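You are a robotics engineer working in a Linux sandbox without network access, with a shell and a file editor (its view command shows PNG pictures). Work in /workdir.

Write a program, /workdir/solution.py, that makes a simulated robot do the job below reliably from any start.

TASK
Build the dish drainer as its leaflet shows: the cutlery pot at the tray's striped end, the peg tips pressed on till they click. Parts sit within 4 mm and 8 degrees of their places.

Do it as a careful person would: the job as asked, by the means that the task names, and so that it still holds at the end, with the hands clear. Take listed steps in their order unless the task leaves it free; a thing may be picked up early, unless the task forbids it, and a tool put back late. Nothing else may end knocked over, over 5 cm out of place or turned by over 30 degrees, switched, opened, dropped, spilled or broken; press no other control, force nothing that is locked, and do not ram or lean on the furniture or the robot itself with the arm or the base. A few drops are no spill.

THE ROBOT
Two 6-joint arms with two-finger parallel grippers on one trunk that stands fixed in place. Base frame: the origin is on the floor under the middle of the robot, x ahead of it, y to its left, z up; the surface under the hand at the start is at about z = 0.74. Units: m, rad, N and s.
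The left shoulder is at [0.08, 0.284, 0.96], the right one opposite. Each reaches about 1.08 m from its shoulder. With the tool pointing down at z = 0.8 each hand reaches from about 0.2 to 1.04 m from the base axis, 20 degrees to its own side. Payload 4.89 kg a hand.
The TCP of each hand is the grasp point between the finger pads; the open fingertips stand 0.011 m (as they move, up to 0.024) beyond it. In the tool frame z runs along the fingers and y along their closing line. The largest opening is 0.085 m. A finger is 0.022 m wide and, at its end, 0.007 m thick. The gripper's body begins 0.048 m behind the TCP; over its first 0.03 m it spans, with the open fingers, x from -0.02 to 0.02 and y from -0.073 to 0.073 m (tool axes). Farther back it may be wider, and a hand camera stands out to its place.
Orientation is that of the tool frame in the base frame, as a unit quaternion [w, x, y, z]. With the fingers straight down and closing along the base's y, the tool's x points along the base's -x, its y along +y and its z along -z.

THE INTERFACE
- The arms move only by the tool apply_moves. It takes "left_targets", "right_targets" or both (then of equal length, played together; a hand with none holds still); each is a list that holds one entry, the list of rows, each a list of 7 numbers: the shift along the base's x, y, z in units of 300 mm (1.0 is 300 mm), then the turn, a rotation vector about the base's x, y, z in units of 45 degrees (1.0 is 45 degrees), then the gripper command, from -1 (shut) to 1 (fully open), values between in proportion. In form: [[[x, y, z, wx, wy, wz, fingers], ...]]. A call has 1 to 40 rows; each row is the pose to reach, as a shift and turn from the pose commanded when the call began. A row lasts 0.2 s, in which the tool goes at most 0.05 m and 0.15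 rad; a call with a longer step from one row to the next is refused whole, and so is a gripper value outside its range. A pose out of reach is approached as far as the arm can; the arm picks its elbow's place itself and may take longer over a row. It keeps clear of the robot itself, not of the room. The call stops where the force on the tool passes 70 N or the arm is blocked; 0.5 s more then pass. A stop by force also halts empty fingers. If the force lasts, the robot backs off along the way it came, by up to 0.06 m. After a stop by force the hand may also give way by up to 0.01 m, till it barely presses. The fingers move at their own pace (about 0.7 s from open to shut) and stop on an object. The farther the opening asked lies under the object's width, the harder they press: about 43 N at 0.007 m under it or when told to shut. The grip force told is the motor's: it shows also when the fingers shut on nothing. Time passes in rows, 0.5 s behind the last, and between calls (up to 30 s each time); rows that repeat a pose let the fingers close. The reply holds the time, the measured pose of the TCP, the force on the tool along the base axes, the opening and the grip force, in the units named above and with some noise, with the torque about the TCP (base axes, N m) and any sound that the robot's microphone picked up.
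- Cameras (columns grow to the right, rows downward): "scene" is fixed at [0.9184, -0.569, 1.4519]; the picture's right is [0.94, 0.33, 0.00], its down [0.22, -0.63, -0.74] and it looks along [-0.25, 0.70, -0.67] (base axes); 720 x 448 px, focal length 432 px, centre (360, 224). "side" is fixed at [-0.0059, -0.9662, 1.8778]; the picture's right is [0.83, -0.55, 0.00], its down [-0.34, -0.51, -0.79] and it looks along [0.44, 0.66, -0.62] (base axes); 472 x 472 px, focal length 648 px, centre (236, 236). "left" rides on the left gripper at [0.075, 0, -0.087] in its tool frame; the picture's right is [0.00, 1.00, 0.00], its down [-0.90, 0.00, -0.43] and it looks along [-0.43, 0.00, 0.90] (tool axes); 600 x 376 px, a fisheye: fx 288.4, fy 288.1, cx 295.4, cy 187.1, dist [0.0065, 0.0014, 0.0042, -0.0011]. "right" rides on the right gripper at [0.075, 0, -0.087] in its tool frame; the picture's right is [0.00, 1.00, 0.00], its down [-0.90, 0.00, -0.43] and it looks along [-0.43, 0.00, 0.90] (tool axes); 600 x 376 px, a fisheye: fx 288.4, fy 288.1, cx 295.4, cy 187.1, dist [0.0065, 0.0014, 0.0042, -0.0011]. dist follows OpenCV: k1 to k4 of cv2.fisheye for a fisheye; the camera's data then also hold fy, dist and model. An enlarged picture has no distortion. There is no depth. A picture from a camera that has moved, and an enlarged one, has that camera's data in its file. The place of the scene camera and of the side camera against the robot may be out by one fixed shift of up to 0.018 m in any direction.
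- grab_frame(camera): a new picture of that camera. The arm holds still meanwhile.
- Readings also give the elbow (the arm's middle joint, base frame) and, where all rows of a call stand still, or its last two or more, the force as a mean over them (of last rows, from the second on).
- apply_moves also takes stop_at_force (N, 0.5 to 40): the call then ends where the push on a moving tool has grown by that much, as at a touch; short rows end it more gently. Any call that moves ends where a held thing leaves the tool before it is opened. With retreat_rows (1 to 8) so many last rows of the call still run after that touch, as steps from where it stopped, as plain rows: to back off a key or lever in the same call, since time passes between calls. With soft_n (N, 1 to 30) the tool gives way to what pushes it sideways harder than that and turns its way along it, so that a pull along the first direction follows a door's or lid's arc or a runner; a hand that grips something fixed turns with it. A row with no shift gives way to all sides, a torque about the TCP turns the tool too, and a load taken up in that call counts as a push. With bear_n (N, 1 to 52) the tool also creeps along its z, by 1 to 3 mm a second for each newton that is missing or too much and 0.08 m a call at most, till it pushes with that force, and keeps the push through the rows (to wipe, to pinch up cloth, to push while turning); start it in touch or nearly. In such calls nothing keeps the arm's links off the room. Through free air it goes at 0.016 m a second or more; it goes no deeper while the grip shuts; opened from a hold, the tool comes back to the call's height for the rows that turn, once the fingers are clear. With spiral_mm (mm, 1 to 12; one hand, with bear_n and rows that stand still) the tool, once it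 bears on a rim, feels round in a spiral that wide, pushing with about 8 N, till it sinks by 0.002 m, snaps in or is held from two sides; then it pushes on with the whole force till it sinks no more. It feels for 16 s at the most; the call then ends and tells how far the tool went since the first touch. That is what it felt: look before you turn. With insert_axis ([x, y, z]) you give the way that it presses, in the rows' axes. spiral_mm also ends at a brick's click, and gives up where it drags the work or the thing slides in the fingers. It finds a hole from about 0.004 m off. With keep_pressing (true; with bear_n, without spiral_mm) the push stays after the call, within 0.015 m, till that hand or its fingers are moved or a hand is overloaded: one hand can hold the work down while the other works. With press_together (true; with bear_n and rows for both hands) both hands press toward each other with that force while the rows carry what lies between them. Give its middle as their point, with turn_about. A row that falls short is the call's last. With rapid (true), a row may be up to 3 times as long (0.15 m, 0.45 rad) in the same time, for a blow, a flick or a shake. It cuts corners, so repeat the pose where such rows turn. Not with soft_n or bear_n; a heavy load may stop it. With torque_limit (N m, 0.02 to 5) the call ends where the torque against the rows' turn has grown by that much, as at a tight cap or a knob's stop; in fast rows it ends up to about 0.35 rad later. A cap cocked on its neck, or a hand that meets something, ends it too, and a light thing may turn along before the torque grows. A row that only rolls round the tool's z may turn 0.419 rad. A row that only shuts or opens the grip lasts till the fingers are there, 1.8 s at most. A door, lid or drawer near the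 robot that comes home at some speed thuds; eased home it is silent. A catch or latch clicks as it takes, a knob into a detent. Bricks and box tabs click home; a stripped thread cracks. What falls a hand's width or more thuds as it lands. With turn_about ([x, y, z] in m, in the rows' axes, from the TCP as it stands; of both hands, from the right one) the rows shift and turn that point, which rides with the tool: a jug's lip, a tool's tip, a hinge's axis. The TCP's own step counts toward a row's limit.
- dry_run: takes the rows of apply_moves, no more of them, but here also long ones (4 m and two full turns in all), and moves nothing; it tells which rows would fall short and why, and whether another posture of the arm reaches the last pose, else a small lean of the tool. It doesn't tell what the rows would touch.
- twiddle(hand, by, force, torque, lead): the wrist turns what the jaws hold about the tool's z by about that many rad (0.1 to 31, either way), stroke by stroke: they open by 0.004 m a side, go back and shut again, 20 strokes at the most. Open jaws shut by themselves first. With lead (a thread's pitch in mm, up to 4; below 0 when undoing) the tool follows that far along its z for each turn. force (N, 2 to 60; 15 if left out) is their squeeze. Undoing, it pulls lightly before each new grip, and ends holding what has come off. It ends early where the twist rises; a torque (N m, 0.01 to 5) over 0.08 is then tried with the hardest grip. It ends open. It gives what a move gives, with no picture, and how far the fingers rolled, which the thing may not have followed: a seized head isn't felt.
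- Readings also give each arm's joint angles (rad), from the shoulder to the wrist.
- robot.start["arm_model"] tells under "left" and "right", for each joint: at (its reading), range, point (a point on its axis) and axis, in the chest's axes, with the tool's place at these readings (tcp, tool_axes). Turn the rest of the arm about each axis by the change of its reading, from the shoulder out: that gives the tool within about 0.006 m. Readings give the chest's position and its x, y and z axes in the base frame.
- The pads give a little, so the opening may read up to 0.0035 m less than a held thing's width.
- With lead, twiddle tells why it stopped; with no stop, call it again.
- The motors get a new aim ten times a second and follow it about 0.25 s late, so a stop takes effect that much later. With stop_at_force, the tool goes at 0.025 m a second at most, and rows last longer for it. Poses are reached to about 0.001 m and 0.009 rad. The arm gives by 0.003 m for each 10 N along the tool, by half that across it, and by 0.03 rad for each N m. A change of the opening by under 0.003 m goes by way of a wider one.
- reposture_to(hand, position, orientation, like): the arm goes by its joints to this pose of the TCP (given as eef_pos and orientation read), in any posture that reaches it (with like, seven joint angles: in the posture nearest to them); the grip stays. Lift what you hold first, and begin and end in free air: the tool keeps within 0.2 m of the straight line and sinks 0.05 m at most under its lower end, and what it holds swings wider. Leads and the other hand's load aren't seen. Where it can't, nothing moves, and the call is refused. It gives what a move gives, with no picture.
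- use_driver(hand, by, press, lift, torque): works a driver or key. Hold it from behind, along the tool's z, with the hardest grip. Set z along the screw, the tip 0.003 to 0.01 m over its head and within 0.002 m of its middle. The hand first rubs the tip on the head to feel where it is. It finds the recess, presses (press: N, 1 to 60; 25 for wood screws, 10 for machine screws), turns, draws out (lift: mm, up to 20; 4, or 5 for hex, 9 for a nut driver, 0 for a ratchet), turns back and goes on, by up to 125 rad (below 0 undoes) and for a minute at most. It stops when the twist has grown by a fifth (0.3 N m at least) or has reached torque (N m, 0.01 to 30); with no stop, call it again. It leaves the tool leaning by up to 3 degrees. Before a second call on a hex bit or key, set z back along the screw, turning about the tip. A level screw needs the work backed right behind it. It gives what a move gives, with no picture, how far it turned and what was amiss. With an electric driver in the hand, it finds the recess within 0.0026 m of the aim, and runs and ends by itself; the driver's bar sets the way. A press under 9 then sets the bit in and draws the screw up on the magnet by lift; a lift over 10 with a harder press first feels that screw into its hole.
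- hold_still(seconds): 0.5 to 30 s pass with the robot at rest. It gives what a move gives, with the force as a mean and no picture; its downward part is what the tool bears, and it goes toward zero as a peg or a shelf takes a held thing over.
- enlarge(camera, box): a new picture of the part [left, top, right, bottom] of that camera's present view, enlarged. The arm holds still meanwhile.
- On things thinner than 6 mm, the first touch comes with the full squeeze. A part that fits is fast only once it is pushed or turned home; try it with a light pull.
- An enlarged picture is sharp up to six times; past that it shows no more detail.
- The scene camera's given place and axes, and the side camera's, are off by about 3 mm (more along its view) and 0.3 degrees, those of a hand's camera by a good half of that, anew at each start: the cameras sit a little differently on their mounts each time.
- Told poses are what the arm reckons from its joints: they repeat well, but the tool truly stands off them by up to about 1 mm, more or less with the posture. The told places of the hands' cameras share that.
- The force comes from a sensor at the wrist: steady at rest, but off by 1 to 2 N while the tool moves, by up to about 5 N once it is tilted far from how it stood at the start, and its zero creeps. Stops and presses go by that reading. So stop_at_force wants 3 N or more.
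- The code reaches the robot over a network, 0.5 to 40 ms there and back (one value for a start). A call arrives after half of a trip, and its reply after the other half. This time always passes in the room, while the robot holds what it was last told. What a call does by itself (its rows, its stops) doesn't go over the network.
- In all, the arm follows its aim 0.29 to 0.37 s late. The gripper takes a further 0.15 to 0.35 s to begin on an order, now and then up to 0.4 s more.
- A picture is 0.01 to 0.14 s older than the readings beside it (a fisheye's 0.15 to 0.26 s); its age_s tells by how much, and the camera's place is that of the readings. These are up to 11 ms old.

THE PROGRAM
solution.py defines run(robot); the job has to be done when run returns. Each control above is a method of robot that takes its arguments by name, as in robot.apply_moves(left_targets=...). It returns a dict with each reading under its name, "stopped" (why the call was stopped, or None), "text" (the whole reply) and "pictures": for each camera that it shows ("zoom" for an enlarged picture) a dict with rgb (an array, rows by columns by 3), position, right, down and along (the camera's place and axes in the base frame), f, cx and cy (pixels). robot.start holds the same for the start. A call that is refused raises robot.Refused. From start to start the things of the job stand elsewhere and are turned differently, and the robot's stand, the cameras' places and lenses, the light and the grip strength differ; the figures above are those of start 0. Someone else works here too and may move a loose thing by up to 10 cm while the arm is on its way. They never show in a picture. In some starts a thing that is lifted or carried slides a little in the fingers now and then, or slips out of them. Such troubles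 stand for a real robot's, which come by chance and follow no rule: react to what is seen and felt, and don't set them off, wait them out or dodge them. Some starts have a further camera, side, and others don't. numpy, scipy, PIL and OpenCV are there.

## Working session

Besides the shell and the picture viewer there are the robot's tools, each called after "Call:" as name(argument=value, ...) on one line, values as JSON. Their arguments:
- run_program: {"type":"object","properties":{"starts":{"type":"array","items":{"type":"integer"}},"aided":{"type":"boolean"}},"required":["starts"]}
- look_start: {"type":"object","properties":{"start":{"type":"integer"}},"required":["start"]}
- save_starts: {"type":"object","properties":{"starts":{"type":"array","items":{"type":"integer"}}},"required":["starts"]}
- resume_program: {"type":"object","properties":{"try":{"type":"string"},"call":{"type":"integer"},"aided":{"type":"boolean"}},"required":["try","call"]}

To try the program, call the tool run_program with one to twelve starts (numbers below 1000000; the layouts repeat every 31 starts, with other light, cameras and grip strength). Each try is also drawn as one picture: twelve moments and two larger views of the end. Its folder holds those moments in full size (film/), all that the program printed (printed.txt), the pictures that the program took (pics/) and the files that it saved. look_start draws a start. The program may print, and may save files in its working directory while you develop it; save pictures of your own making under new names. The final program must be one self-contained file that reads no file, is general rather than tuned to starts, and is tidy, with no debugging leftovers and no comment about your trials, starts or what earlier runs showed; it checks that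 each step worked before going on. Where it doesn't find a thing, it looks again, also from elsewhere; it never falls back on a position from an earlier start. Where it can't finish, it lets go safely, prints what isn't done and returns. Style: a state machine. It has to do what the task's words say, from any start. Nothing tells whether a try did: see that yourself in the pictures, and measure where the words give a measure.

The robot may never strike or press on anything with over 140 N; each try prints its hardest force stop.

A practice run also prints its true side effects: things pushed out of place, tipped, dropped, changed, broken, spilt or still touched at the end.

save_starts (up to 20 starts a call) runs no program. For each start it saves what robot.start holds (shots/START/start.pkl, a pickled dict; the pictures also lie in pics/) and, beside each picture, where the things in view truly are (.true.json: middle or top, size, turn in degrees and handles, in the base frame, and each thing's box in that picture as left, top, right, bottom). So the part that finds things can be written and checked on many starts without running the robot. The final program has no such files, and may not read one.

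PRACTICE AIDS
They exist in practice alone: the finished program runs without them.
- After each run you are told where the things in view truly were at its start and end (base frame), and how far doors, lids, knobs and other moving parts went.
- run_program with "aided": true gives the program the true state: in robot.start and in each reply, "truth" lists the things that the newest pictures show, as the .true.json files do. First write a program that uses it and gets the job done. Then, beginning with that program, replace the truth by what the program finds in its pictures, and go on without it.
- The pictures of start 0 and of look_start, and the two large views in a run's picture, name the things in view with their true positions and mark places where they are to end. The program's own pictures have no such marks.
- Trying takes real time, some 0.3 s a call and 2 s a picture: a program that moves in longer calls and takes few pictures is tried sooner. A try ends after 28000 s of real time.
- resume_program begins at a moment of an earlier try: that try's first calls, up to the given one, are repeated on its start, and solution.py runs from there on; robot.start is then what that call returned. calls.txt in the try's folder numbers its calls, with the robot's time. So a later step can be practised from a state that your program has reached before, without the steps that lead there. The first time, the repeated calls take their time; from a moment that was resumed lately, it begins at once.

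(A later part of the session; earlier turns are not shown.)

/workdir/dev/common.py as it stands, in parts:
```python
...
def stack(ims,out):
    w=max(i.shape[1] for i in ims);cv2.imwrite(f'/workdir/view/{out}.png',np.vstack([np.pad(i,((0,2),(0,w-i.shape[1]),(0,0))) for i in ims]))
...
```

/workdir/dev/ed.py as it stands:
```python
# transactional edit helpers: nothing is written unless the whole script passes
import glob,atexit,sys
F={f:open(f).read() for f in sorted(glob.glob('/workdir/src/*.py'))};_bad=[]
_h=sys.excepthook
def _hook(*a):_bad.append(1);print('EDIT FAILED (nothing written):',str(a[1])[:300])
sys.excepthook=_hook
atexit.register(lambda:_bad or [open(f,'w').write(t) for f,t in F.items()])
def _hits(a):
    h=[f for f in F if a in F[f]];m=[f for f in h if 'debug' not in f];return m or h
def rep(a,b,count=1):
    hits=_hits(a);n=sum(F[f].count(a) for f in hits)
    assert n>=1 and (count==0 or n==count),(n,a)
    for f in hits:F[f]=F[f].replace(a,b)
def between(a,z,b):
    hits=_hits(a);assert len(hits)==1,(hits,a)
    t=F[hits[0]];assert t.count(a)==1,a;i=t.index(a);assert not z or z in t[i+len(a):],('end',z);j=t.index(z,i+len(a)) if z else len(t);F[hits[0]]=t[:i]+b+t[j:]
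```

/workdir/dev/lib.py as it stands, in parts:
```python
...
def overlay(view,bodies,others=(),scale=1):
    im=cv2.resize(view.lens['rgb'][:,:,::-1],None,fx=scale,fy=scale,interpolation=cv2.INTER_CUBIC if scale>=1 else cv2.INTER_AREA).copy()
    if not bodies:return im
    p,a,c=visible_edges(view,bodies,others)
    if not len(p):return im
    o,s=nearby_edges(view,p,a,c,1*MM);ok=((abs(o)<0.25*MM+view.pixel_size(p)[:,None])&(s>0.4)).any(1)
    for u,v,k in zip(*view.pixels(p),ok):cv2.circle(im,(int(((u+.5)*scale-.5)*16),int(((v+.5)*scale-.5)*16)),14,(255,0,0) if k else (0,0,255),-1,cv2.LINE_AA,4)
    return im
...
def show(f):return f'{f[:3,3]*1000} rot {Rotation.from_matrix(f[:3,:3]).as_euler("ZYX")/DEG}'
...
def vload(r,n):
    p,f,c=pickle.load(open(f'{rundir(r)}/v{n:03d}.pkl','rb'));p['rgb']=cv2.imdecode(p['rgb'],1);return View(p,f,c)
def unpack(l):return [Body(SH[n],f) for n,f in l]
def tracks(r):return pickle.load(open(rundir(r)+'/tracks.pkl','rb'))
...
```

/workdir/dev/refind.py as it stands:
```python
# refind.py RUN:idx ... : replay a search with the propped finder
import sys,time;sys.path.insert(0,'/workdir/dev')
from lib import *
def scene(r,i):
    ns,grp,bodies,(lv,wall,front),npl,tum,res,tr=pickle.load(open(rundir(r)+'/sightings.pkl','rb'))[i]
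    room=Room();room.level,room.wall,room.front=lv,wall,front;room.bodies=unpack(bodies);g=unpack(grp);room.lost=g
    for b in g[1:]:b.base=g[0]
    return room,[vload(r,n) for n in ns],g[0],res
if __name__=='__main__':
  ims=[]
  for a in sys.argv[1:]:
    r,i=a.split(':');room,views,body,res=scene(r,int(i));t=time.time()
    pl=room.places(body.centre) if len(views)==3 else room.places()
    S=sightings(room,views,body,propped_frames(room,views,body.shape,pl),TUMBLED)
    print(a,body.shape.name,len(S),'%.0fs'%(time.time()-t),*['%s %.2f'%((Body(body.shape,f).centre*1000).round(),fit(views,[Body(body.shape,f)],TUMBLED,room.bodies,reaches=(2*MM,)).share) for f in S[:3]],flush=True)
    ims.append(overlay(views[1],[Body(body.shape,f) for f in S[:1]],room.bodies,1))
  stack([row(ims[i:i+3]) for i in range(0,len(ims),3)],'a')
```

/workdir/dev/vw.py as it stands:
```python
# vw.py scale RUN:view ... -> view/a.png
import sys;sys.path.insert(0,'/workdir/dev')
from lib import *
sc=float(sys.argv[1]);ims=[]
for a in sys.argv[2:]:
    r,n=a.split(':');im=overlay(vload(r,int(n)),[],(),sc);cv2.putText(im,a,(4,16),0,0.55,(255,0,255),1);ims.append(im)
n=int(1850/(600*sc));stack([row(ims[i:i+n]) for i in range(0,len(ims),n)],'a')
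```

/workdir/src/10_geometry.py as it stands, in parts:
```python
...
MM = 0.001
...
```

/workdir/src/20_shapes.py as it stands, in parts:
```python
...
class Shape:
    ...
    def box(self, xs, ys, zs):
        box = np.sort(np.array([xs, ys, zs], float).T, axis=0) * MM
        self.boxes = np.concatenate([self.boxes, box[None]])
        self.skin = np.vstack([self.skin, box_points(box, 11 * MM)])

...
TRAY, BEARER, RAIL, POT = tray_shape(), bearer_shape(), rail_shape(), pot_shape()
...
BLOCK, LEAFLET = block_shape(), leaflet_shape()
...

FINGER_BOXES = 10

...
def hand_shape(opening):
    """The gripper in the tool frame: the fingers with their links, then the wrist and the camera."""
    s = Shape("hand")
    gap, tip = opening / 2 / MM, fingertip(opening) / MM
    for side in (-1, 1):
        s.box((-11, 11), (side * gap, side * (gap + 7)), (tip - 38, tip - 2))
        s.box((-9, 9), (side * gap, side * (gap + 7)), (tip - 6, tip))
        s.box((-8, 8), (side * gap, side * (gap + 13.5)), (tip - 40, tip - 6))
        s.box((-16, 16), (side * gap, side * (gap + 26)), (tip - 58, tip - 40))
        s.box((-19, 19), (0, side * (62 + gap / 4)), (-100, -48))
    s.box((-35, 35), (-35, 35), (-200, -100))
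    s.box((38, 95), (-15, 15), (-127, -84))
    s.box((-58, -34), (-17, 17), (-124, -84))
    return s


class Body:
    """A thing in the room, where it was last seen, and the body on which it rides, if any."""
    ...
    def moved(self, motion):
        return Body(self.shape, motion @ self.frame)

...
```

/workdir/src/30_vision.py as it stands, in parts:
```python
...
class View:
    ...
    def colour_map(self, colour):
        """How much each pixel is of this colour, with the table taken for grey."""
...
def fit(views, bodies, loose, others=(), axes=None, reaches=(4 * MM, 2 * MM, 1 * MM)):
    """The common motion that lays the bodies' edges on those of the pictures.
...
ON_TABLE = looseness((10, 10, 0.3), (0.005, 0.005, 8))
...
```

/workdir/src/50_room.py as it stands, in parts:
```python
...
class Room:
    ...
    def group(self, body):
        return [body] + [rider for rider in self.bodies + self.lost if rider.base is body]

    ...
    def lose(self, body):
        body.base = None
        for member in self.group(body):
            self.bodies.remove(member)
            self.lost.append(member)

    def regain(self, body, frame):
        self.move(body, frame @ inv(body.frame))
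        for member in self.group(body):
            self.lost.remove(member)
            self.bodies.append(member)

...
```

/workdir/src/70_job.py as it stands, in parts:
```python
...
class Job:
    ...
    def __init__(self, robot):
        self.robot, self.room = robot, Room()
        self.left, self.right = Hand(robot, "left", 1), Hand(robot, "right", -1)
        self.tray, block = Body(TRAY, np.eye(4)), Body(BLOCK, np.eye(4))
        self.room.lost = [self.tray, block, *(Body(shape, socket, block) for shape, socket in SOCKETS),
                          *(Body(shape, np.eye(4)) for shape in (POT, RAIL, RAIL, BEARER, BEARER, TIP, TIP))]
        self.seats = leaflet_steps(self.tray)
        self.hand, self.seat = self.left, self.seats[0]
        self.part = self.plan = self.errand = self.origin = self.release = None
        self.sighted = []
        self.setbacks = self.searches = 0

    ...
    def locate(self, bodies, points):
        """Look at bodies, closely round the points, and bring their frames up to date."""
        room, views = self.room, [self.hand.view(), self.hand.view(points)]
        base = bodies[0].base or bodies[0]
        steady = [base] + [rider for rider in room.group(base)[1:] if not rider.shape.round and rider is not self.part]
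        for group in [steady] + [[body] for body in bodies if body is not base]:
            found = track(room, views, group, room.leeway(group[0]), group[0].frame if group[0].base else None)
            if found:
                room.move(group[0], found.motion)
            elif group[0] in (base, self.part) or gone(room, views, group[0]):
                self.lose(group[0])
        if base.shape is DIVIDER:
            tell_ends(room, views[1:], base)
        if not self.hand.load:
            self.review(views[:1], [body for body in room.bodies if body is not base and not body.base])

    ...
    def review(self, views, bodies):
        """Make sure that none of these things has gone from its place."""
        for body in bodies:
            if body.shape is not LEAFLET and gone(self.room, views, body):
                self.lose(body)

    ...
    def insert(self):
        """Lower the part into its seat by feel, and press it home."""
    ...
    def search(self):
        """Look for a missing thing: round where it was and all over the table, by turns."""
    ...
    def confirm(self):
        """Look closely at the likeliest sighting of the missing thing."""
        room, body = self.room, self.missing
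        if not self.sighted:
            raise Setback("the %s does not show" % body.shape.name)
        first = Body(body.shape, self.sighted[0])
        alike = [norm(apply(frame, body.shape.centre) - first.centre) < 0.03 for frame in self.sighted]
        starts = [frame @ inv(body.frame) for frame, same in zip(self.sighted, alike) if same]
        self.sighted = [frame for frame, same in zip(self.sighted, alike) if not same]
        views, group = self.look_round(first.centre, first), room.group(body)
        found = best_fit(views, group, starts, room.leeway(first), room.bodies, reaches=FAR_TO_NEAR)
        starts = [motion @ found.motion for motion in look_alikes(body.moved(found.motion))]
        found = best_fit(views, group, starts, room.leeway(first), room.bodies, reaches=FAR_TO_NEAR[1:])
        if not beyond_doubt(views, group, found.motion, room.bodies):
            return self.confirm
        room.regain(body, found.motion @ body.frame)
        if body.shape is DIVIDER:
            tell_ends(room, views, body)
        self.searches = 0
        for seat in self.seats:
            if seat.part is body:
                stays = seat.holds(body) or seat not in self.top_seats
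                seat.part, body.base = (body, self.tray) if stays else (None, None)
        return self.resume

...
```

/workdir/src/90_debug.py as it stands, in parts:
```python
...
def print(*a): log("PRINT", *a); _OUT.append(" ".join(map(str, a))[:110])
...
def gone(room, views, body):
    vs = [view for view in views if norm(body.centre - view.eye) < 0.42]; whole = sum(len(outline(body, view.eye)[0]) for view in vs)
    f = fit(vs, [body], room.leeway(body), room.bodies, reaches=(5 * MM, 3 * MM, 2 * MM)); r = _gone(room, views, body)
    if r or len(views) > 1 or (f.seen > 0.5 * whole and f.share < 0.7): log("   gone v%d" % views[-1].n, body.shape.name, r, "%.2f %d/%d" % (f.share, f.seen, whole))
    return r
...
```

View /workdir/view/a.png

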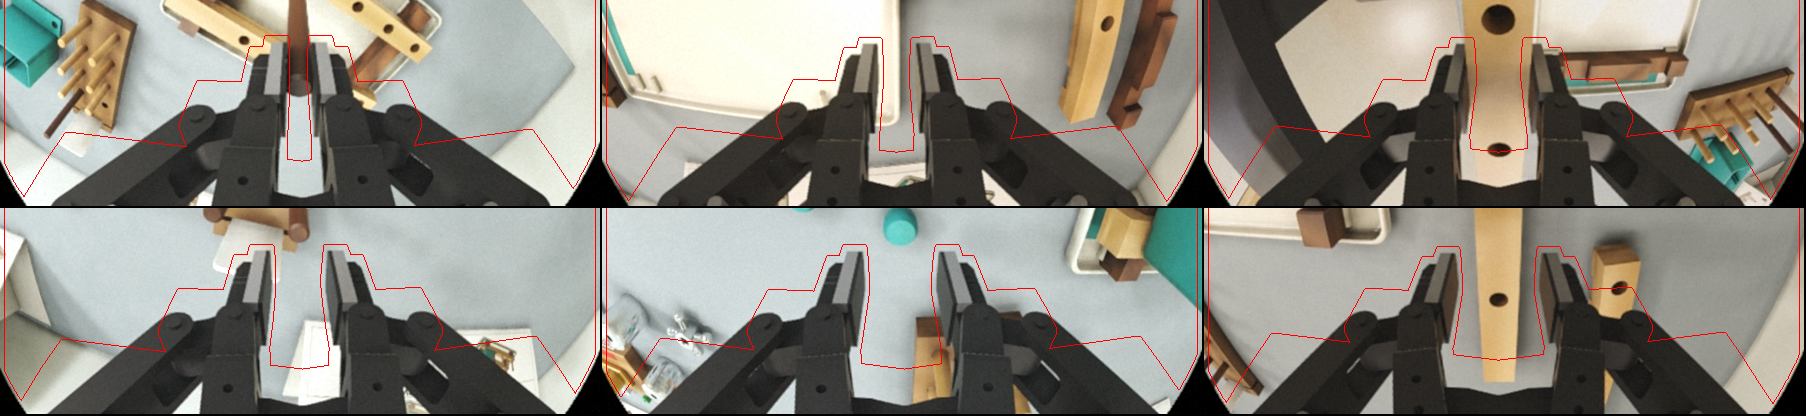

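```bash
cd /workdir/dev; python - <<'E'
from ed import *
rep('''        s.box((-19, 19), (0, side''','''        s.box((-9, 9), (side * gap, side * (gap + 37)), (tip - 76, tip - 55))
        s.box((-19, 19), (0, side''')
rep('FINGER_BOXES = 10','FINGER_BOXES = 12')
rep('''elif group[0] in (base, self.part) or gone(room, views, group[0]):
                self.lose(group[0])
''','''elif group[0] in (base, self.part):
                self.lose(group[0])
            else:
                self.review(views, group)
''')
rep('''if body.shape is not LEAFLET and gone(self.room, views, body):''','''if body.shape is not LEAFLET and body not in self.false_alarms and gone(self.room, views, body):''')
rep('''        self.sighted = []
''','''        self.sighted, self.false_alarms = [], []
''')
rep('''        room.regain(body, found.motion @ body.frame)
''','''        if norm(body.moved(found.motion).centre - body.centre) < 4 * MM:
            self.false_alarms.append(body)
        room.regain(body, found.motion @ body.frame)
''')
E
cd ../runs; n=$(grep -n "FORCED divider" 017_start63/log.txt | cut -d: -f1); tail -n +$n 017_start63/log.txt | grep -v "gone" | sed -n '14,70p' | cut -c1-170
```

```text
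     c320 t644 r n12  [597.7 209.5 960. ] F [ 1.1 -0.2  0.5] w84.7 g0
   track#76 v114 tray(3) share 0.92 n862 d[ 0.4 -0.4  0.5] t[0.  0.  0.1] -> [551.  163.3 740.7] r[6.2 0.  0. ]
   track#77 v114 peg block(1) share 0.97 n478 d[ 0.1 -1.  -0.2] t[0. 0. 0.] -> [ 601.6 -132.1  740.1] r[-0.1 -0.   0. ]
   find#12 v114 divider 15 [662.6 111.6 870. ] r[-173.7    0.2 -173.4] 28.3s
CONFIRM divider
     c322 t677 r n13  [608.5  -4.3 960. ] F [ 0.7 -0.5  0.4] w84.7 g0
     c324 t680 r n12  [727.5  75.9 960.1] F [ 0.4 -0.5  0.3] w84.7 g0
     c326 t684 r n11  [608.6  95.9 959.8] F [ 0.8 -0.6 -0.2] w84.7 g0
   confirm#78 v117 divider starts 5 share 0.89 n395 [662.7 111.5 869.9] r[-173.9    0.1 -173.6]
   confirm#79 v117 divider starts 4 share 0.89 n395 [662.7 111.5 869.9] r[-173.9    0.1 -173.6]
RESUME divider
CHOOSE 
   plan divider right cost 6.1 grip [ 0.  0. 88.] tilt 6 carry 0.5s goal [642.4 173.3 788. ] r[6.5 0.  0. ]
APPROACH divider
     c328 t688 r n9  [661.9 117.7 924.6] F [ 0.5 -0.6 -0.1] w17.0 g0
   track#80 v119 divider(1) share 1.00 n148 d[-0.9 -0.1  0.8] t[-0.2  0.5 -0.2] -> [662.8 100.5 773.2] r[ 5.9  0.4 -6.5]
GRASP divider
     c331 t689 r n4  [662.5 115.6 906.6] F [ 0.4 -0.2  0.2] w17.0 g0
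     c332 t691 r n8 stop_a=8 [662.6 111.9 876.4] F [1.1 0.3 0.2] w17.0 g0
     c333 t698 r n4  [662.7 112.9 876.2] F [0.5 0.6 1.4] w8.1 g26
PRINT Setback in grasp: the fingers did not get the divider.
RECOVER divider
     c334 t699 r n4  [662.3 112.5 875.5] F [ 0.7 -1.4  0. ] w20.7 g0
     c335 t701 r n6  [662.2 118.2 925.2] F [ 0.3 -0.6 -0.1] w20.7 g0
RESUME divider
CHOOSE 
   plan divider right cost 4.3 grip [ 0.  0. 88.] tilt 6 carry 0.4s goal [642.4 173.3 788. ] r[6.5 0.  0. ]
APPROACH divider
     c336 t706 r n22  [662.2 117.8 925.4] F [ 1.  -0.5 -0.2] w16.6 g0
     c337 t710 r n14  [661.  118.3 925.8] F [ 0.4 -0.8 -0.1] w16.6 g0
   track#81 v121 divider(1) share 0.99 n218 d[-0.3  0.3 -0.7] t[ 3.  -0.2 -0.2] -> [662.7 103.4 772.3] r[ 5.7 -0.2 -3.5]
GRASP divider
     c340 t711 r n4  [661.1 110.8 905.6] F [ 1.4 -0.3 -0.6] w16.6 g0
     c341 t714 r n8 stop_a=8 [661.9 110.3 875.2] F [ 0.3 -0.5  0.2] w16.6 g0
     c342 t720 r n4  [662.3 110.  875.9] F [1.  0.5 1.7] w7.0 g26
     c343 t722 r n7  [661.5 110.1 904.7] F [ 0.3  0.3 -1.2] w6.7 g26
CARRY divider
     c344 t727 r n22  [659.7 166.2 995.3] F [ 1.2 -0.4 -1.1] w6.7 g26
     c345 t731 r n17  [657.  202.6 990.2] F [ 0.7 -0.7 -0.8] w6.7 g26
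   track#82 v122 divider(1) share 0.91 n86 d[-0.5  1.5  1.6] t[ 0.6  0.3 -0.4] -> [656.  204.7 888.4] r[6.1 0.3 0.7]
   track#83 v124 tray(6) None
PRINT Setback in carry: the tray is not where it should be.
RECOVER divider
RESUME divider
SEARCH divider
     c349 t736 r n12  [561.7 178.9 959.9] F [ 0.4 -0.9 -1. ] w6.7 g26
     c351 t739 r n11  [480.3  78.1 960.8] F [-0.3 -0.6  2.6] w7.0 g26 heard: pop
     c353 t743 r n13  [681.   78.2 959.2] F [ 0.5 -0.8 -0.7] w6.7 g26
     c355 t747 r n18  [591.5 278.5 959.6] F [ 1.   0.1 -1.2] w6.7 g25
     c357 t750 r n11  [481.1 277.8 960.2] F [ 1.  -0.6 -0.7] w6.7 g26
   track#84 v129 peg block(1) share 0.72 n649 d[ 0.  -0.  -0.1] t[0.  0.  0.1] -> [ 601.6 -132.1  740. ] r[-0. -0.  0.]
   find#13 v129 tray 0 [] 16.8s
CONFIRM divider
     c359 t763 r n14  [480.3  38.6 960.5] F [ 0.5 -0.6  0.7] w4.1 g22 heard: pop, thud, thud
     c361 t768 r n19  [601.9 268.2 960.2] F [ 0.8 -0.6 -0.1] w4.1 g23
     c363 t771 r n11  [480.4 318.3 959.8] F [ 0.7 -0.5  0.2] w4.1 g22
   confirm#85 v132 tray starts 1 share 0.47 n3023 [551.5 161.4 741.1] r[6. 0. 0.]
```

```bash
cd /workdir/runs; grep -h -A4 "^DRAW_TRAY" 016_start4*/log.txt | grep " n4 " | grep -v " g0" | sed 's/.*w/w/' | tr '\n' ' '; echo; for s in 53 55 57; do echo "== $s"; n=$(grep -n "FORCED divider" 017_start$s/log.txt | cut -d: -f1); tail -n +$n 017_start$s/log.txt | grep "find#\|confirm#\|plan \|PRINT Set\|track.*divider" | cut -c1-120 | awk '!/confirm/ || c++%2' | head -9; done; for s in 59 62; do echo "== $s"; n=$(grep -n "FORCED tip" 017_start$s/log.txt | tail -1| cut -d: -f1); tail -n +$n 017_start$s/log.txt | grep "find#\|confirm#\|plan \|PRINT Set" | cut -c1-120 | awk '!/confirm/ || c++%2' | head -6; done
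```

```text
w4.2 g38 w4.0 g19 w4.1 g25 w3.9 g35 w4.1 g32 w4.1 g22 w4.1 g21 w4.1 g32 w4.1 g20 w3.9 g33 
== 53
PRINT Setback in carry: the divider has slipped out of the fingers.
   find#12 v121 divider 44 [517.2  75.5 757.7] r[ 99.5 -59.8  -7.4] 9.7s
   confirm#82 v124 divider starts 4 share 0.58 n414 [517.2  -0.7 784.8] r[  1.7 -86.2 -88.5]
   confirm#84 v127 divider starts 4 share 0.07 n144 [637.8 -48.1 740.9] r[-87.5   0.2   0.2]
   confirm#86 v130 divider starts 4 share 0.30 n183 [619.9 -51.3 883.7] r[ 92.9  -4.6 178.9]
   confirm#88 v133 divider starts 4 share 0.33 n258 [614.9 -49.1 825.6] r[91.9  0.6  2.1]
   confirm#90 v136 divider starts 4 share 0.32 n364 [613.  -49.1 867.1] r[93.1  1.3  2.8]
   confirm#92 v139 divider starts 4 share 0.55 n416 [510.  129.9 785.4] r[ -0.5 -85.8  93.7]
   confirm#94 v142 divider starts 4 share 0.40 n368 [524.7 -75.8 763.5] r[86.9 74.  -6.7]
== 55
PRINT Setback in carry: the divider has slipped out of the fingers.
   find#10 v96 divider 28 [653.1 -57.6 753.7] r[ 91.6 -16.7  92.7] 13.0s
   confirm#69 v99 divider starts 4 share 0.94 n384 [751.3 -52.9 748.5] r[ 91.6 -15.4 -87.2]
PRINT Setback in choose: no hand can get at the divider.
   find#11 v104 divider 22 [751.1 -53.3 748.4] r[-88.5  14.7  87.3] 21.1s
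   confirm#73 v107 divider starts 4 share 0.96 n397 [750.8 -53.2 748.8] r[ 91.5 -15.6 -87.1]
PRINT Setback in choose: no hand can get at the divider.
   find#12 v112 divider 22 [750.7 -53.6 749.2] r[-88.6  15.6  87.2] 20.8s
   confirm#77 v115 divider starts 4 share 0.96 n375 [751.1 -53.2 748.2] r[-88.4  15.3  87.3]
== 57
PRINT Setback in carry: the divider has slipped out of the fingers.
   find#11 v106 divider 30 [ 696.4 -116.8  744.6] r[107.    0.1  90.5] 22.8s
   confirm#74 v109 divider starts 4 share 0.88 n365 [790.4 -87.3 742.2] r[107.1  -0.3 -90. ]
   plan divider right cost 11.8 grip [ 0.  0. 10.] tilt 20 set_aside 43.4s goal [ 600.8 -252.5  745.9] r[-150.    0.   5
   track#75 v111 divider(1) share 1.00 n192 d[ 0.3 -0.6  0.6] t[ 0.1 -0.1 -0.1] -> [790.8 -88.  743. ] r[107.   -0.4 -90
PRINT Setback in grasp: the fingers did not get the divider.
   plan divider right cost 0.0 grip 0 tilt 0 drag_out 4.7s goal [820.8 -48.  743. ] r[107.   -0.4 -90.2]
   track#76 v113 divider(1) share 0.98 n206 d[-3.  -5.7 -0.2] t[-0.3 -0.6 -9.4] -> [ 789.5 -101.6  743.2] r[ 97.6   0.  
PRINT Setback in choose: no hand can get at the divider.
== 59
PRINT Setback in carry: the tip has slipped out of the fingers.
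   find#11 v97 tip 14 [527.7 119.1 753.7] r[61.6 25.8 90.8] 13.6s
   confirm#64 v100 tip starts 18 share 0.98 n105 [527.5 119.5 755.1] r[ 150.9   88.  -179.8]
   plan tip right cost 0.1 grip [ 0.  0. 10.] tilt 0 carry 39.4s goal [525.3 148.6 881.2] r[0. 0. 0.]
PRINT Setback in choose: no hand can get at the tip.
   find#12 v112 tip 22 [436.2  85.6 770.9] r[-96.8 -44.9  96.1] 18.5s
== 62
PRINT Setback in carry: the tip has slipped out of the fingers.
   find#12 v118 tip 16 [538.2 113.8 781.3] r[-108.3   51.3   92.7] 7.8s
   confirm#76 v121 tip starts 18 share 0.62 n30 [529.2 146.6 780.6] r[154.6  89.3 176.1]
   confirm#78 v124 tip starts 18 share 0.09 n147 [567.2 162.5 749.8] r[-135.8   90.     0. ]
   confirm#80 v127 tip starts 18 share 0.59 n33 [453.3 161.1 740.4] r[-103.6   39.2   88.1]
   confirm#82 v130 tip starts 18 share 0.80 n266 [587.6 144.7 764.4] r[  -0.    -0.  -179.6]
```

```bash
cd /workdir; python dev/vw.py 1 017_start53:117 017_start53:119 017_start55:92 017_start57:112 017_start59:93 017_start62:114
```

```text
(no output)
```

View /workdir/view/a.png

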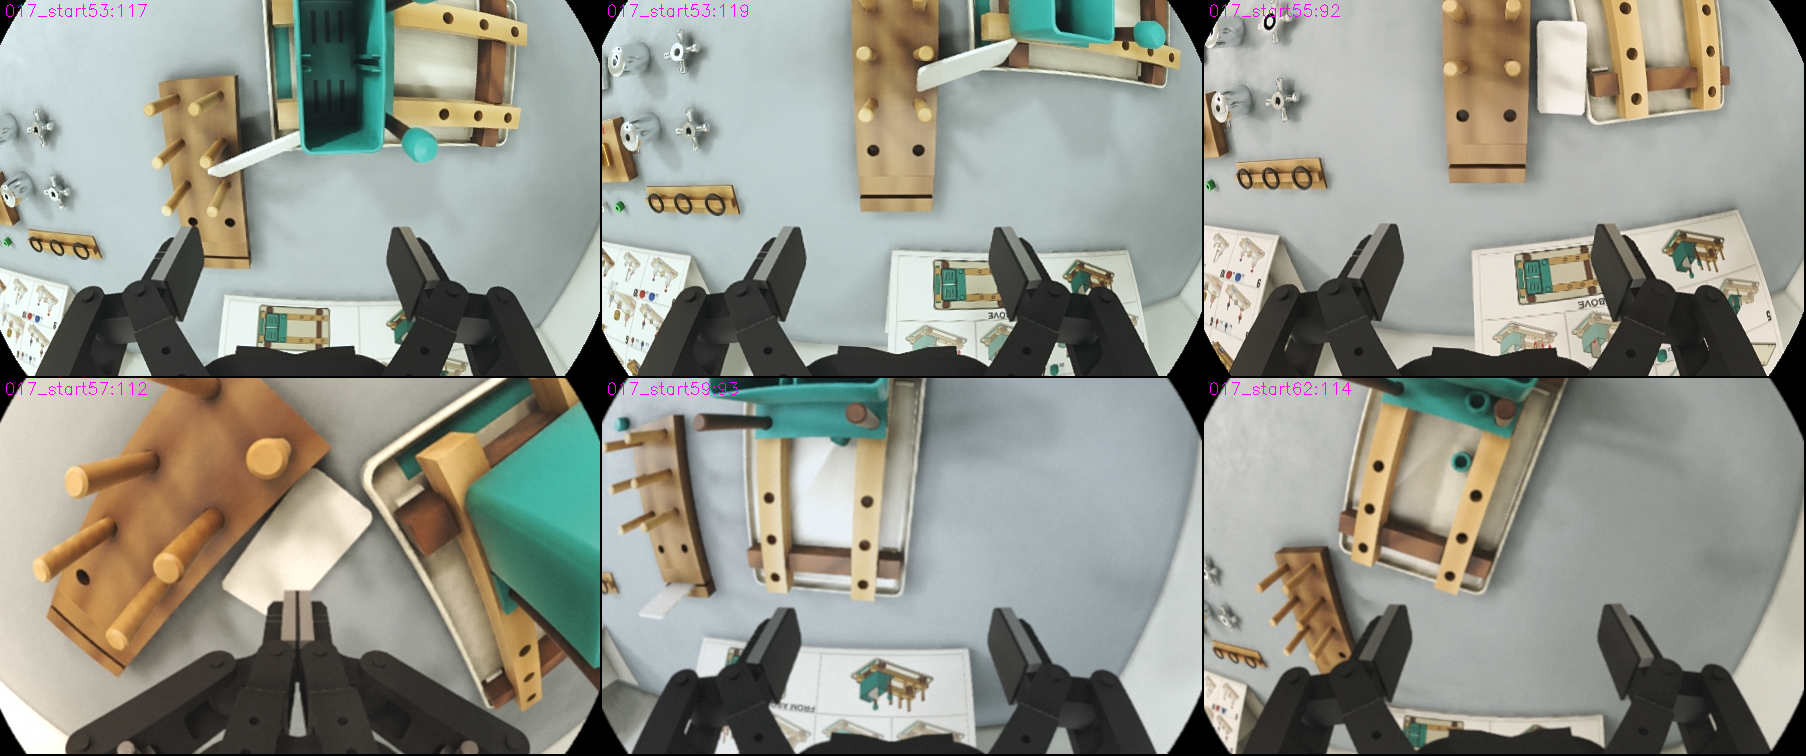

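```bash
cd /workdir/runs; n=$(grep -n "FORCED divider" 017_start59/log.txt | cut -d: -f1); tail -n +$n 017_start59/log.txt | grep "plan \|PRINT Set" | cut -c1-130 | head -12;  grep -B16 -A12 -m1 "stopped +65" 017_start59/log.txt | cut -c1-150; echo; grep -B14 -m1 "set_aside: the bearer is not" 017_start54/log.txt | cut -c1-150;  grep -B9 -m1 "draw_tray: the tray is not" 017_start61/log.txt | cut -c1-150
```

```text
PRINT Setback in carry: the divider has slipped out of the fingers.
   plan divider left cost 10.9 grip [ 0.  0. 10.] tilt 10 set_aside 12.0s goal [359.5 -37.6 746.6] r[30.  0. 90.]
   plan divider right cost 9.6 grip [ 0.  0. 88.] tilt 30 carry 0.6s goal [474.5 102.8 812.7] r[175.6   0.    0. ]
PRINT Setback in insert: the divider stopped +65 mm from its seat.
PRINT Setback in insert: the divider stopped +65 mm from its seat.
   plan divider right cost 9.5 grip [ 0.  0. 88.] tilt 30 carry 1.0s goal [472.8 108.1 812.9] r[174.3   0.    0. ]
PRINT Setback in insert: the divider stopped +65 mm from its seat.
PRINT Setback in insert: the divider stopped +65 mm from its seat.
PRINT Setback in carry: the tray is not where it should be.
PRINT Setback in confirm: the tray does not show.
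PRINT Setback in confirm: the tray does not show.
PRINT Setback in confirm: the tray does not show.
     c504 t1227 r n4  [ 412.3 -134.9  790.7] F [ 4.1 -1.5 -0.7] w63.2 g0
     c505 t1229 r n8 stop_a=8 [ 404.4 -122.5  762.9] F [ 3.9 -1.4 -1. ] w63.2 g0
     c506 t1231 r n4  [ 404.5 -122.5  764. ] F [ 3.1 -1.1 -0.8] w49.9 g31
     c507 t1233 r n7  [ 404.3 -122.5  793.3] F [ 4.1 -1.4 -1.6] w49.9 g30
CARRY divider
     c508 t1239 r n22  [442.7  -8.  988.4] F [ 5.3 -1.8 -2.1] w49.9 g31
     c509 t1243 r n16  [473.3  82.3 982. ] F [ 6.1 -2.2 -1.8] w49.9 g30
   track#113 v185 divider(1) share 0.99 n87 d[-0.4  0.6 -0.5] t[-0.1  0.4  0. ] -> [474.  103.6 887.4] r[175.9  -0.4   0.1]
   track#114 v187 tray(6) share 0.77 n234 d[-1.7  3.1  0. ] t[ 0.  -0.  -1.5] -> [564.3  98.7 741.2] r[173.7   0.   -0. ]
   track#115 v187 pot(1) share 0.83 n120 d[-0.2  0.2 -0.2] t[-0.   0.   0.5] -> [472.8 108.3 782.5] r[174.6   0.   -0. ]
INSERT divider
     c513 t1245 r n4  [470.5  86.5 982.2] F [ 6.  -2.5 -1.7] w49.9 g31
     c514 t1246 r n5 stop_a=7 [471.   87.5 966.6] F [ 5.9 -1.5 -1.7] w49.9 g30
     c515 t1249 r n8 stop_a=7 [471.1  86.3 961.3] F [ 5.9 -1.8 -0.3] w49.9 g31 stopped in row 8 (right hand): the force on the tool changed by as much
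     c516 t1250 r n4 bear_n=10 [471.2  86.3 960.2] F [ 6.  -2.6 11.4] w49.9 g31
     c517 t1252 r n6  [470.7  87.2 977.2] F [ 6.1 -1.9 -2.9] w49.9 g30
PRINT Setback in insert: the divider stopped +65 mm from its seat.
RECOVER divider
RESUME divider
CARRY divider
     c518 t1255 r n9  [455.9  56.8 997.4] F [ 6.1 -1.6 -2. ] w49.9 g30
   track#116 v188 divider(1) share 1.00 n87 d[-0.   0.1  0. ] t[ 0.   0.1 -0. ] -> [458.1  77.8 902.7] r[174.6   0.2   0.3]
   track#117 v190 tray(6) share 0.72 n330 d[-0.  -0.7  0.4] t[ 0.  -0.  -0.3] -> [564.3  98.  741.6] r[173.3   0.   -0. ]
   track#118 v190 pot(1) share 0.78 n143 d[-0.1  0.1  0. ] t[-0.  0.  0.] -> [472.8 108.1 782.9] r[174.3   0.   -0. ]
INSERT divider
     c522 t1258 r n5  [470.7  86.3 982.5] F [ 5.7 -2.5 -2. ] w49.9 g31
     c523 t1260 r n4 stop_a=7 [471.   86.6 966.6] F [ 6.5 -2.6 -1.8] w49.9 g31
     c524 t1262 r n7 stop_a=7 [470.6  86.4 961.3] F [ 6.  -2.8  0. ] w49.9 g31 stopped in row 7 (right hand): the force on the tool changed by as much
     c525 t1263 r n4 bear_n=10 [470.7  86.4 960.5] F [ 6.2 -2.1 10.4] w49.9 g31

     c45 t96 l n4  [594.9 497.5 803.7] F [-0.3  0.1 -1.1] w84.8 g0
     c46 t98 l n8 stop_a=8 [595.2 512.3 776.4] F [-0.2  0.  -1. ] w84.8 g0
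     c47 t100 l n4  [595.1 512.  777. ] F [-0.7  0.4 -0.7] w74.7 g22
     c48 t102 l n7  [594.3 512.6 806.6] F [-0.3  0.3 -1.8] w74.4 g21
SET_ASIDE bearer
     c49 t106 l n15  [412.2 394.6 809.7] F [-0.2  0.9 -1.3] w74.4 g21
   track#3 v19 bearer(1) None
   locate_load#4 v20 bearer starts 192 share 0.97 n315 [412.7 400.8 773.1] r[-5.6  1.5 -0.3]
     c52 t121 l n9  [411.4 393.4 800.7] F [-0.5  0.2 -1.9] w74.4 g20
     c53 t124 l n17 stop_a=4 [411.3 393.9 778.1] F [ 0.3  0.4 -0.5] w74.0 g20 stopped in row 14 (left hand): the force on the tool changed by as much 
     c54 t126 l n4  [411.3 393.9 778.1] F [-0.1  0.6 -1.2] w85.2 g0
     c55 t128 l n6  [413.1 368.5 820.6] F [-0.5  1.2 -1.3] w85.2 g0
   track#5 v22 bearer(1) share 0.98 n400 d[-0.4  0.5  0.7] t[-0.   0.  -0.4] -> [411.6 400.5 740.7] r[-0.4  0.  -0. ]
   gone v21 bearer True 0.34 156/210
PRINT Setback in set_aside: the bearer is not where it should be.
   track#31 v56 tray(5) share 0.96 n1196 d[-0.3 -0.   0.4] t[-0. -0. -0.] -> [729.9  50.4 741.6] r[-91.6  -0.   -0. ]
DRAW_TRAY tray
     c155 t311 l n4  [734.  199.1 802.3] F [ 0.5 -0.1  1.2] w16.8 g0
     c156 t314 l n8 stop_a=8 [734.  198.9 772.1] F [0.3 0.2 1.5] w16.8 g0
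     c157 t316 l n4  [734.  198.7 772. ] F [-0.7 -1.4  2.1] w4.0 g19
     c158 t321 l n7 stop_a=15 [614.7 188.4 772.2] F [2.2 0.5 1.5] w6.7 g22
     c159 t323 l n4  [614.5 188.4 771.9] F [-0.1 -0.2  1.8] w19.5 g0
     c160 t325 l n6  [614.  188.5 821.7] F [-0.5  0.6  0.8] w19.5 g0
   track#32 v58 tray(5) None
PRINT Setback in draw_tray: the tray is not where it should be.
```

```bash
cd /workdir; cat > dev/moved.py <<'E'
# moved.py RUN name-regex : when did things truly move (aided runs)
import sys,re as _re;sys.path.insert(0,'/workdir/dev')
from lib import *
T=tracks(sys.argv[1]);seen=[]
for i,t in enumerate(T):
    for x in t[6] or []:
        if not _re.search(sys.argv[2],x['name']):continue
        c=np.array(x['centre'])
        if not any(n==x['name'] and norm(c-o)<0.0025 for n,o in seen):seen.append((x['name'],c));print(i,'v%d'%t[0][-1],x['name'],(c*1000).round())
E
python dev/moved.py 017_start59 'tray|rail|cutlery' | tail -9;  python dev/moved.py 017_start54 'bearer'; sed -n '/track#110 /,/track#113 /p' runs/017_start59/log.txt | cut -c1-150
```

```text
20 v40 drilled rail [562. -35. 910.]
24 v44 drilled rail [563.  45. 769.]
41 v65 cutlery pot [435. 110. 827.]
46 v71 cutlery pot [284. 118. 817.]
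47 v73 cutlery pot [284. 119. 782.]
49 v76 cutlery pot [436.  91. 954.]
53 v80 cutlery pot [492. 101. 824.]
110 v180 drilled rail [563.  42. 774.]
125 v199 cutlery pot [490. 102. 826.]
0 v14 notched bearer [593. 517. 754.]
0 v14 notched bearer [672. 426. 754.]
3 v19 notched bearer [412. 401. 786.]
5 v22 notched bearer [411. 400. 754.]
13 v36 notched bearer [621.  83. 831.]
15 v40 notched bearer [616. 152. 758.]
18 v43 notched bearer [606. -97. 862.]
20 v47 notched bearer [606. -56. 758.]
   track#110 v180 divider(1) share 0.80 n94 d[-0.9  1.2  0.8] t[ 1.4  0.8 -0.1] -> [358.1 -36.  778.5] r[29.9 -0.2 91.5]
     c492 t1205 l n8  [362.6 -44.4 781.1] F [ 0.9 -0.2  1.3] w49.9 g30
     c493 t1208 l n16 stop_a=4 [362.5 -44.4 763.9] F [ 0.4 -0.5  1.5] w49.9 g31 stopped in row 11 (left hand): the force on the tool changed by as muc
     c494 t1209 l n4  [362.6 -44.4 764. ] F [0.7 0.7 0.8] w62.8 g0
     c495 t1211 l n6  [352.8 -26.5 809.5] F [0.7 0.2 1.4] w63.2 g0
   track#111 v182 divider(1) share 0.99 n242 d[-0.7 -2.9  0.4] t[-0.1 -0.1 -0.9] -> [359.4 -40.1 742.8] r[29.1 -0.  89.8]
CHOOSE 
   plan divider right cost 9.6 grip [ 0.  0. 88.] tilt 30 carry 0.6s goal [474.5 102.8 812.7] r[175.6   0.    0. ]
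APPROACH divider
     c498 t1217 l n22  [ 419.3  279.7 1360.2] F [-0.1  0.5  0.5] w63.2 g0
     c499 t1218 l n3  [ 420.7  279.6 1360.2] F [-0.1  0.3 -0.1] w63.2 g0
     c500 t1224 r n22  [ 417.5 -143.6  807. ] F [ 3.9 -0.8 -1.2] w63.2 g0
     c501 t1225 r n1  [ 417.2 -144.6  807.2] F [ 3.3 -0.9 -1.1] w63.2 g0
   track#112 v184 divider(1) share 1.00 n192 d[-0.6  0.2 -0. ] t[ 0.  -0.1  0.1] -> [358.7 -39.9 742.8] r[29.2 -0.1 89.8]
GRASP divider
     c504 t1227 r n4  [ 412.3 -134.9  790.7] F [ 4.1 -1.5 -0.7] w63.2 g0
     c505 t1229 r n8 stop_a=8 [ 404.4 -122.5  762.9] F [ 3.9 -1.4 -1. ] w63.2 g0
     c506 t1231 r n4  [ 404.5 -122.5  764. ] F [ 3.1 -1.1 -0.8] w49.9 g31
     c507 t1233 r n7  [ 404.3 -122.5  793.3] F [ 4.1 -1.4 -1.6] w49.9 g30
CARRY divider
     c508 t1239 r n22  [442.7  -8.  988.4] F [ 5.3 -1.8 -2.1] w49.9 g31
     c509 t1243 r n16  [473.3  82.3 982. ] F [ 6.1 -2.2 -1.8] w49.9 g30
   track#113 v185 divider(1) share 0.99 n87 d[-0.4  0.6 -0.5] t[-0.1  0.4  0. ] -> [474.  103.6 887.4] r[175.9  -0.4   0.1]
```

```bash
cd /workdir; sed -n '/track#109 /,/track#110 /p' runs/017_start59/log.txt | cut -c1-150; grep -B3 "track#109 " runs/017_start59/log.txt | cut -c1-150; python dev/moved.py 017_start59 'divider|tip|long' | tail -9; cat > /tmp/a.py <<'E'
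import sys,warnings;warnings.simplefilter('ignore');sys.path.insert(0,'/workdir/dev')
from refind import *
t=tracks('017_start54')[5];O=unpack(t[2]);b=[o for o in O if o.shape is BEARER]
ims=[overlay(vload('017_start54',21),b,O)]+[overlay(vload('017_start59',n),[]) for n in (178,181)]
stack([row(ims)],'a')
E
python /tmp/a.py
```

```text
   track#109 v179 divider(1) share 1.00 n208 d[ 0.4 -1.3 -0.1] t[-0.1 -0.  -0.1] -> [650.7 124.9 786.1] r[-31.3  10.1 111.9]
GRASP divider
     c485 t1189 l n4  [648.  112.1 829.1] F [0.  1.1 0. ] w63.2 g0
     c486 t1191 l n8 stop_a=8 [644.5 114.6 799.6] F [0.  0.1 0.7] w63.2 g0
     c487 t1193 l n4  [644.5 114.6 799.7] F [-0.3  0.3  0.8] w50.3 g31
     c488 t1195 l n7  [644.5 115.2 829.9] F [ 0.8  1.3 -1.1] w50.3 g31
SET_ASIDE divider
     c489 t1200 l n22  [362.1 -43.5 868.3] F [ 0.7 -0.2  1.3] w49.9 g30
     c490 t1202 l n6  [361.1 -42.8 793.1] F [0.6 0.4 0.9] w49.9 g31
   track#110 v180 divider(1) share 0.80 n94 d[-0.9  1.2  0.8] t[ 1.4  0.8 -0.1] -> [358.1 -36.  778.5] r[29.9 -0.2 91.5]
     c480 t1180 r n3  [ 420.1 -279.2 1359.7] F [ 0.8 -0.3  0. ] w85.0 g0
     c481 t1186 l n22  [650.6 112.1 848.7] F [-0.5  0.3  0.3] w63.2 g0
     c482 t1187 l n4  [651.6 112.  849.7] F [0.  0.3 0.4] w63.2 g0
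   track#109 v179 divider(1) share 1.00 n208 d[ 0.4 -1.3 -0.1] t[-0.1 -0.  -0.1] -> [650.7 124.9 786.1] r[-31.3  10.1 111.9]
119 v191 pot divider [325. 160. 775.]
120 v193 pot divider [324. 159. 742.]
122 v196 pot divider [489. 119. 936.]
125 v199 pot divider [443. 124. 936.]
128 v202 pot divider [503.  93. 936.]
130 v209 pot divider [496. 198. 918.]
131 v212 pot divider [496. 208. 918.]
133 v213 pot divider [345. 260. 775.]
134 v215 pot divider [344. 260. 742.]
```

View /workdir/view/a.png

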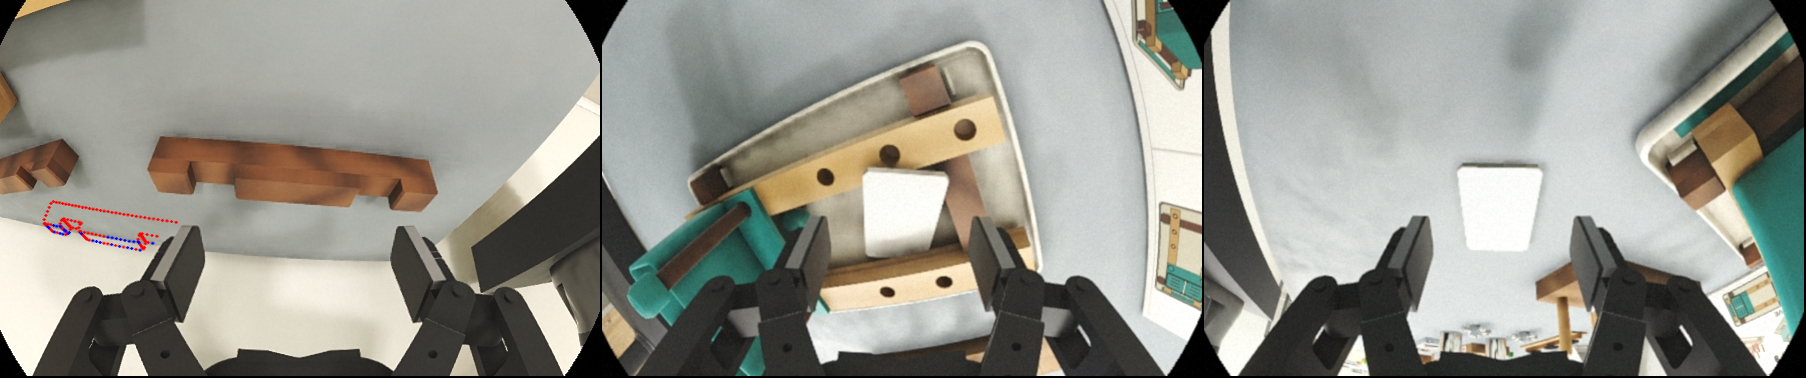

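```bash
cd /workdir; grep "find#\|plan \|track#[0-5] " runs/017_start54/log.txt | head -20 | cut -c1-150; cat > /tmp/a.py <<'E'
import sys,warnings;warnings.simplefilter('ignore');sys.path.insert(0,'/workdir/dev')
from refind import *
room,views,body,res=scene('017_start54',6)
ims=[]
for f in res:
    r=fit(views,[Body(BEARER,f)],ON_TABLE,room.bodies,reaches=(2*MM,));print(show(f),r.share,r.seen)
for v in views[3:]:ims.append(overlay(v,[Body(BEARER,res[0])],room.bodies))
stack([row(ims),row([np.uint8(np.dstack([v.colour_map('dark')*255]*3)) for v in views[3:]])],'a')
E
python /tmp/a.py
```

```text
   find#0 v12 tray 4 [690.1  77.4 740.4] r[-93.1   0.   -0. ] 2.8s
   find#1 v12 peg block 3 [ 653.2 -181.6  738.8] r[ 0.2 -0.  -0. ] 7.2s
   find#2 v12 pot 1 [ 865.3 -310.1  739.1] r[-99.2   0.   -0. ] 2.2s
   find#3 v12 rail 6 [626.4 277.1 740.8] r[-178.    0.   -0.] 3.2s
   find#4 v12 rail 4 [750.3 343.8 740.8] r[-178.1   -0.    -0. ] 4.7s
   find#5 v12 bearer 8 [592.8 518.7 740.5] r[-4.4  0.   0. ] 2.6s
   find#6 v12 bearer 6 [593.  519.  740.1] r[-4.3 -0.   0. ] 2.8s
   find#7 v12 tip 3 [ 656.8 -300.8  739.4] r[-0. -0. -0.] 1.6s
   find#8 v12 tip 2 [ 490.5 -317.1  739.5] r[-0. -0. -0.] 2.2s
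   plan tray left cost 0.0 grip [-148.5    0.    15. ] tilt 0 draw_tray 0.1s goal [610.1  47.4 740.4] r[-93.1   0.   -0. ]
   track#0 v14 tray(1) share 0.99 n385 d[ 0.3 -0.4 -0.1] t[ 0.  -0.   0.1] -> [690.4  77.  740.3] r[-93.1   0.   -0. ]
   track#1 v16 tray(1) share 0.99 n388 d[1.7 0.4 0.1] t[-0.  -0.   0.6] -> [612.   47.7 740.4] r[-92.5   0.    0. ]
   plan bearer left cost 10.9 grip [ 0.   0.  30.5] tilt 30 set_aside 1.6s goal [412. 400. 744.] r[0. 0. 0.]
   track#2 v18 bearer(1) share 0.97 n270 d[ 0.3 -1.3  0.2] t[-0.   0.  -0.2] -> [593.1 517.4 740.7] r[-4.6  0.   0. ]
   track#3 v19 bearer(1) None
   track#5 v22 bearer(1) share 0.98 n400 d[-0.4  0.5  0.7] t[-0.   0.  -0.4] -> [411.6 400.5 740.7] r[-0.4  0.  -0. ]
   find#9 v27 bearer 15 [678.6 275.5 738.6] r[ 1.7  0.4 -2.6] 27.2s
   plan bearer left cost 0.1 grip [ 0.  0. 19.] tilt 0 carry 0.1s goal [616.8 153.3 743.9] r[-2.5  0.   0. ]
   plan bearer left cost 1.6 grip [ 0.  0. 19.] tilt 10 carry 0.2s goal [607.4 -57.  744.3] r[-2.4  0.   0. ]
   plan rail left cost 0.3 grip [ 0.  0. 15.] tilt 0 carry 0.1s goal [561.2  50.6 757.1] r[-92.4   0.    0. ]
[593.03 519.03 740.15] rot [-4.31 -0.    0.  ] 0.0 0
[671.95 427.17 740.63] rot [14.66  0.    0.  ] 0.8858273315312584 888
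[671.97 427.18 740.62] rot [14.66  0.    0.  ] 0.8858269478432244 888
[671.95 427.18 740.62] rot [-165.33   -0.     -0.  ] 0.8813957768106849 888
[671.97 427.18 740.62] rot [-165.33   -0.     -0.  ] 0.8830758135205542 888
[671.95 427.17 740.62] rot [-165.33   -0.     -0.  ] 0.8835372167944013 888
```

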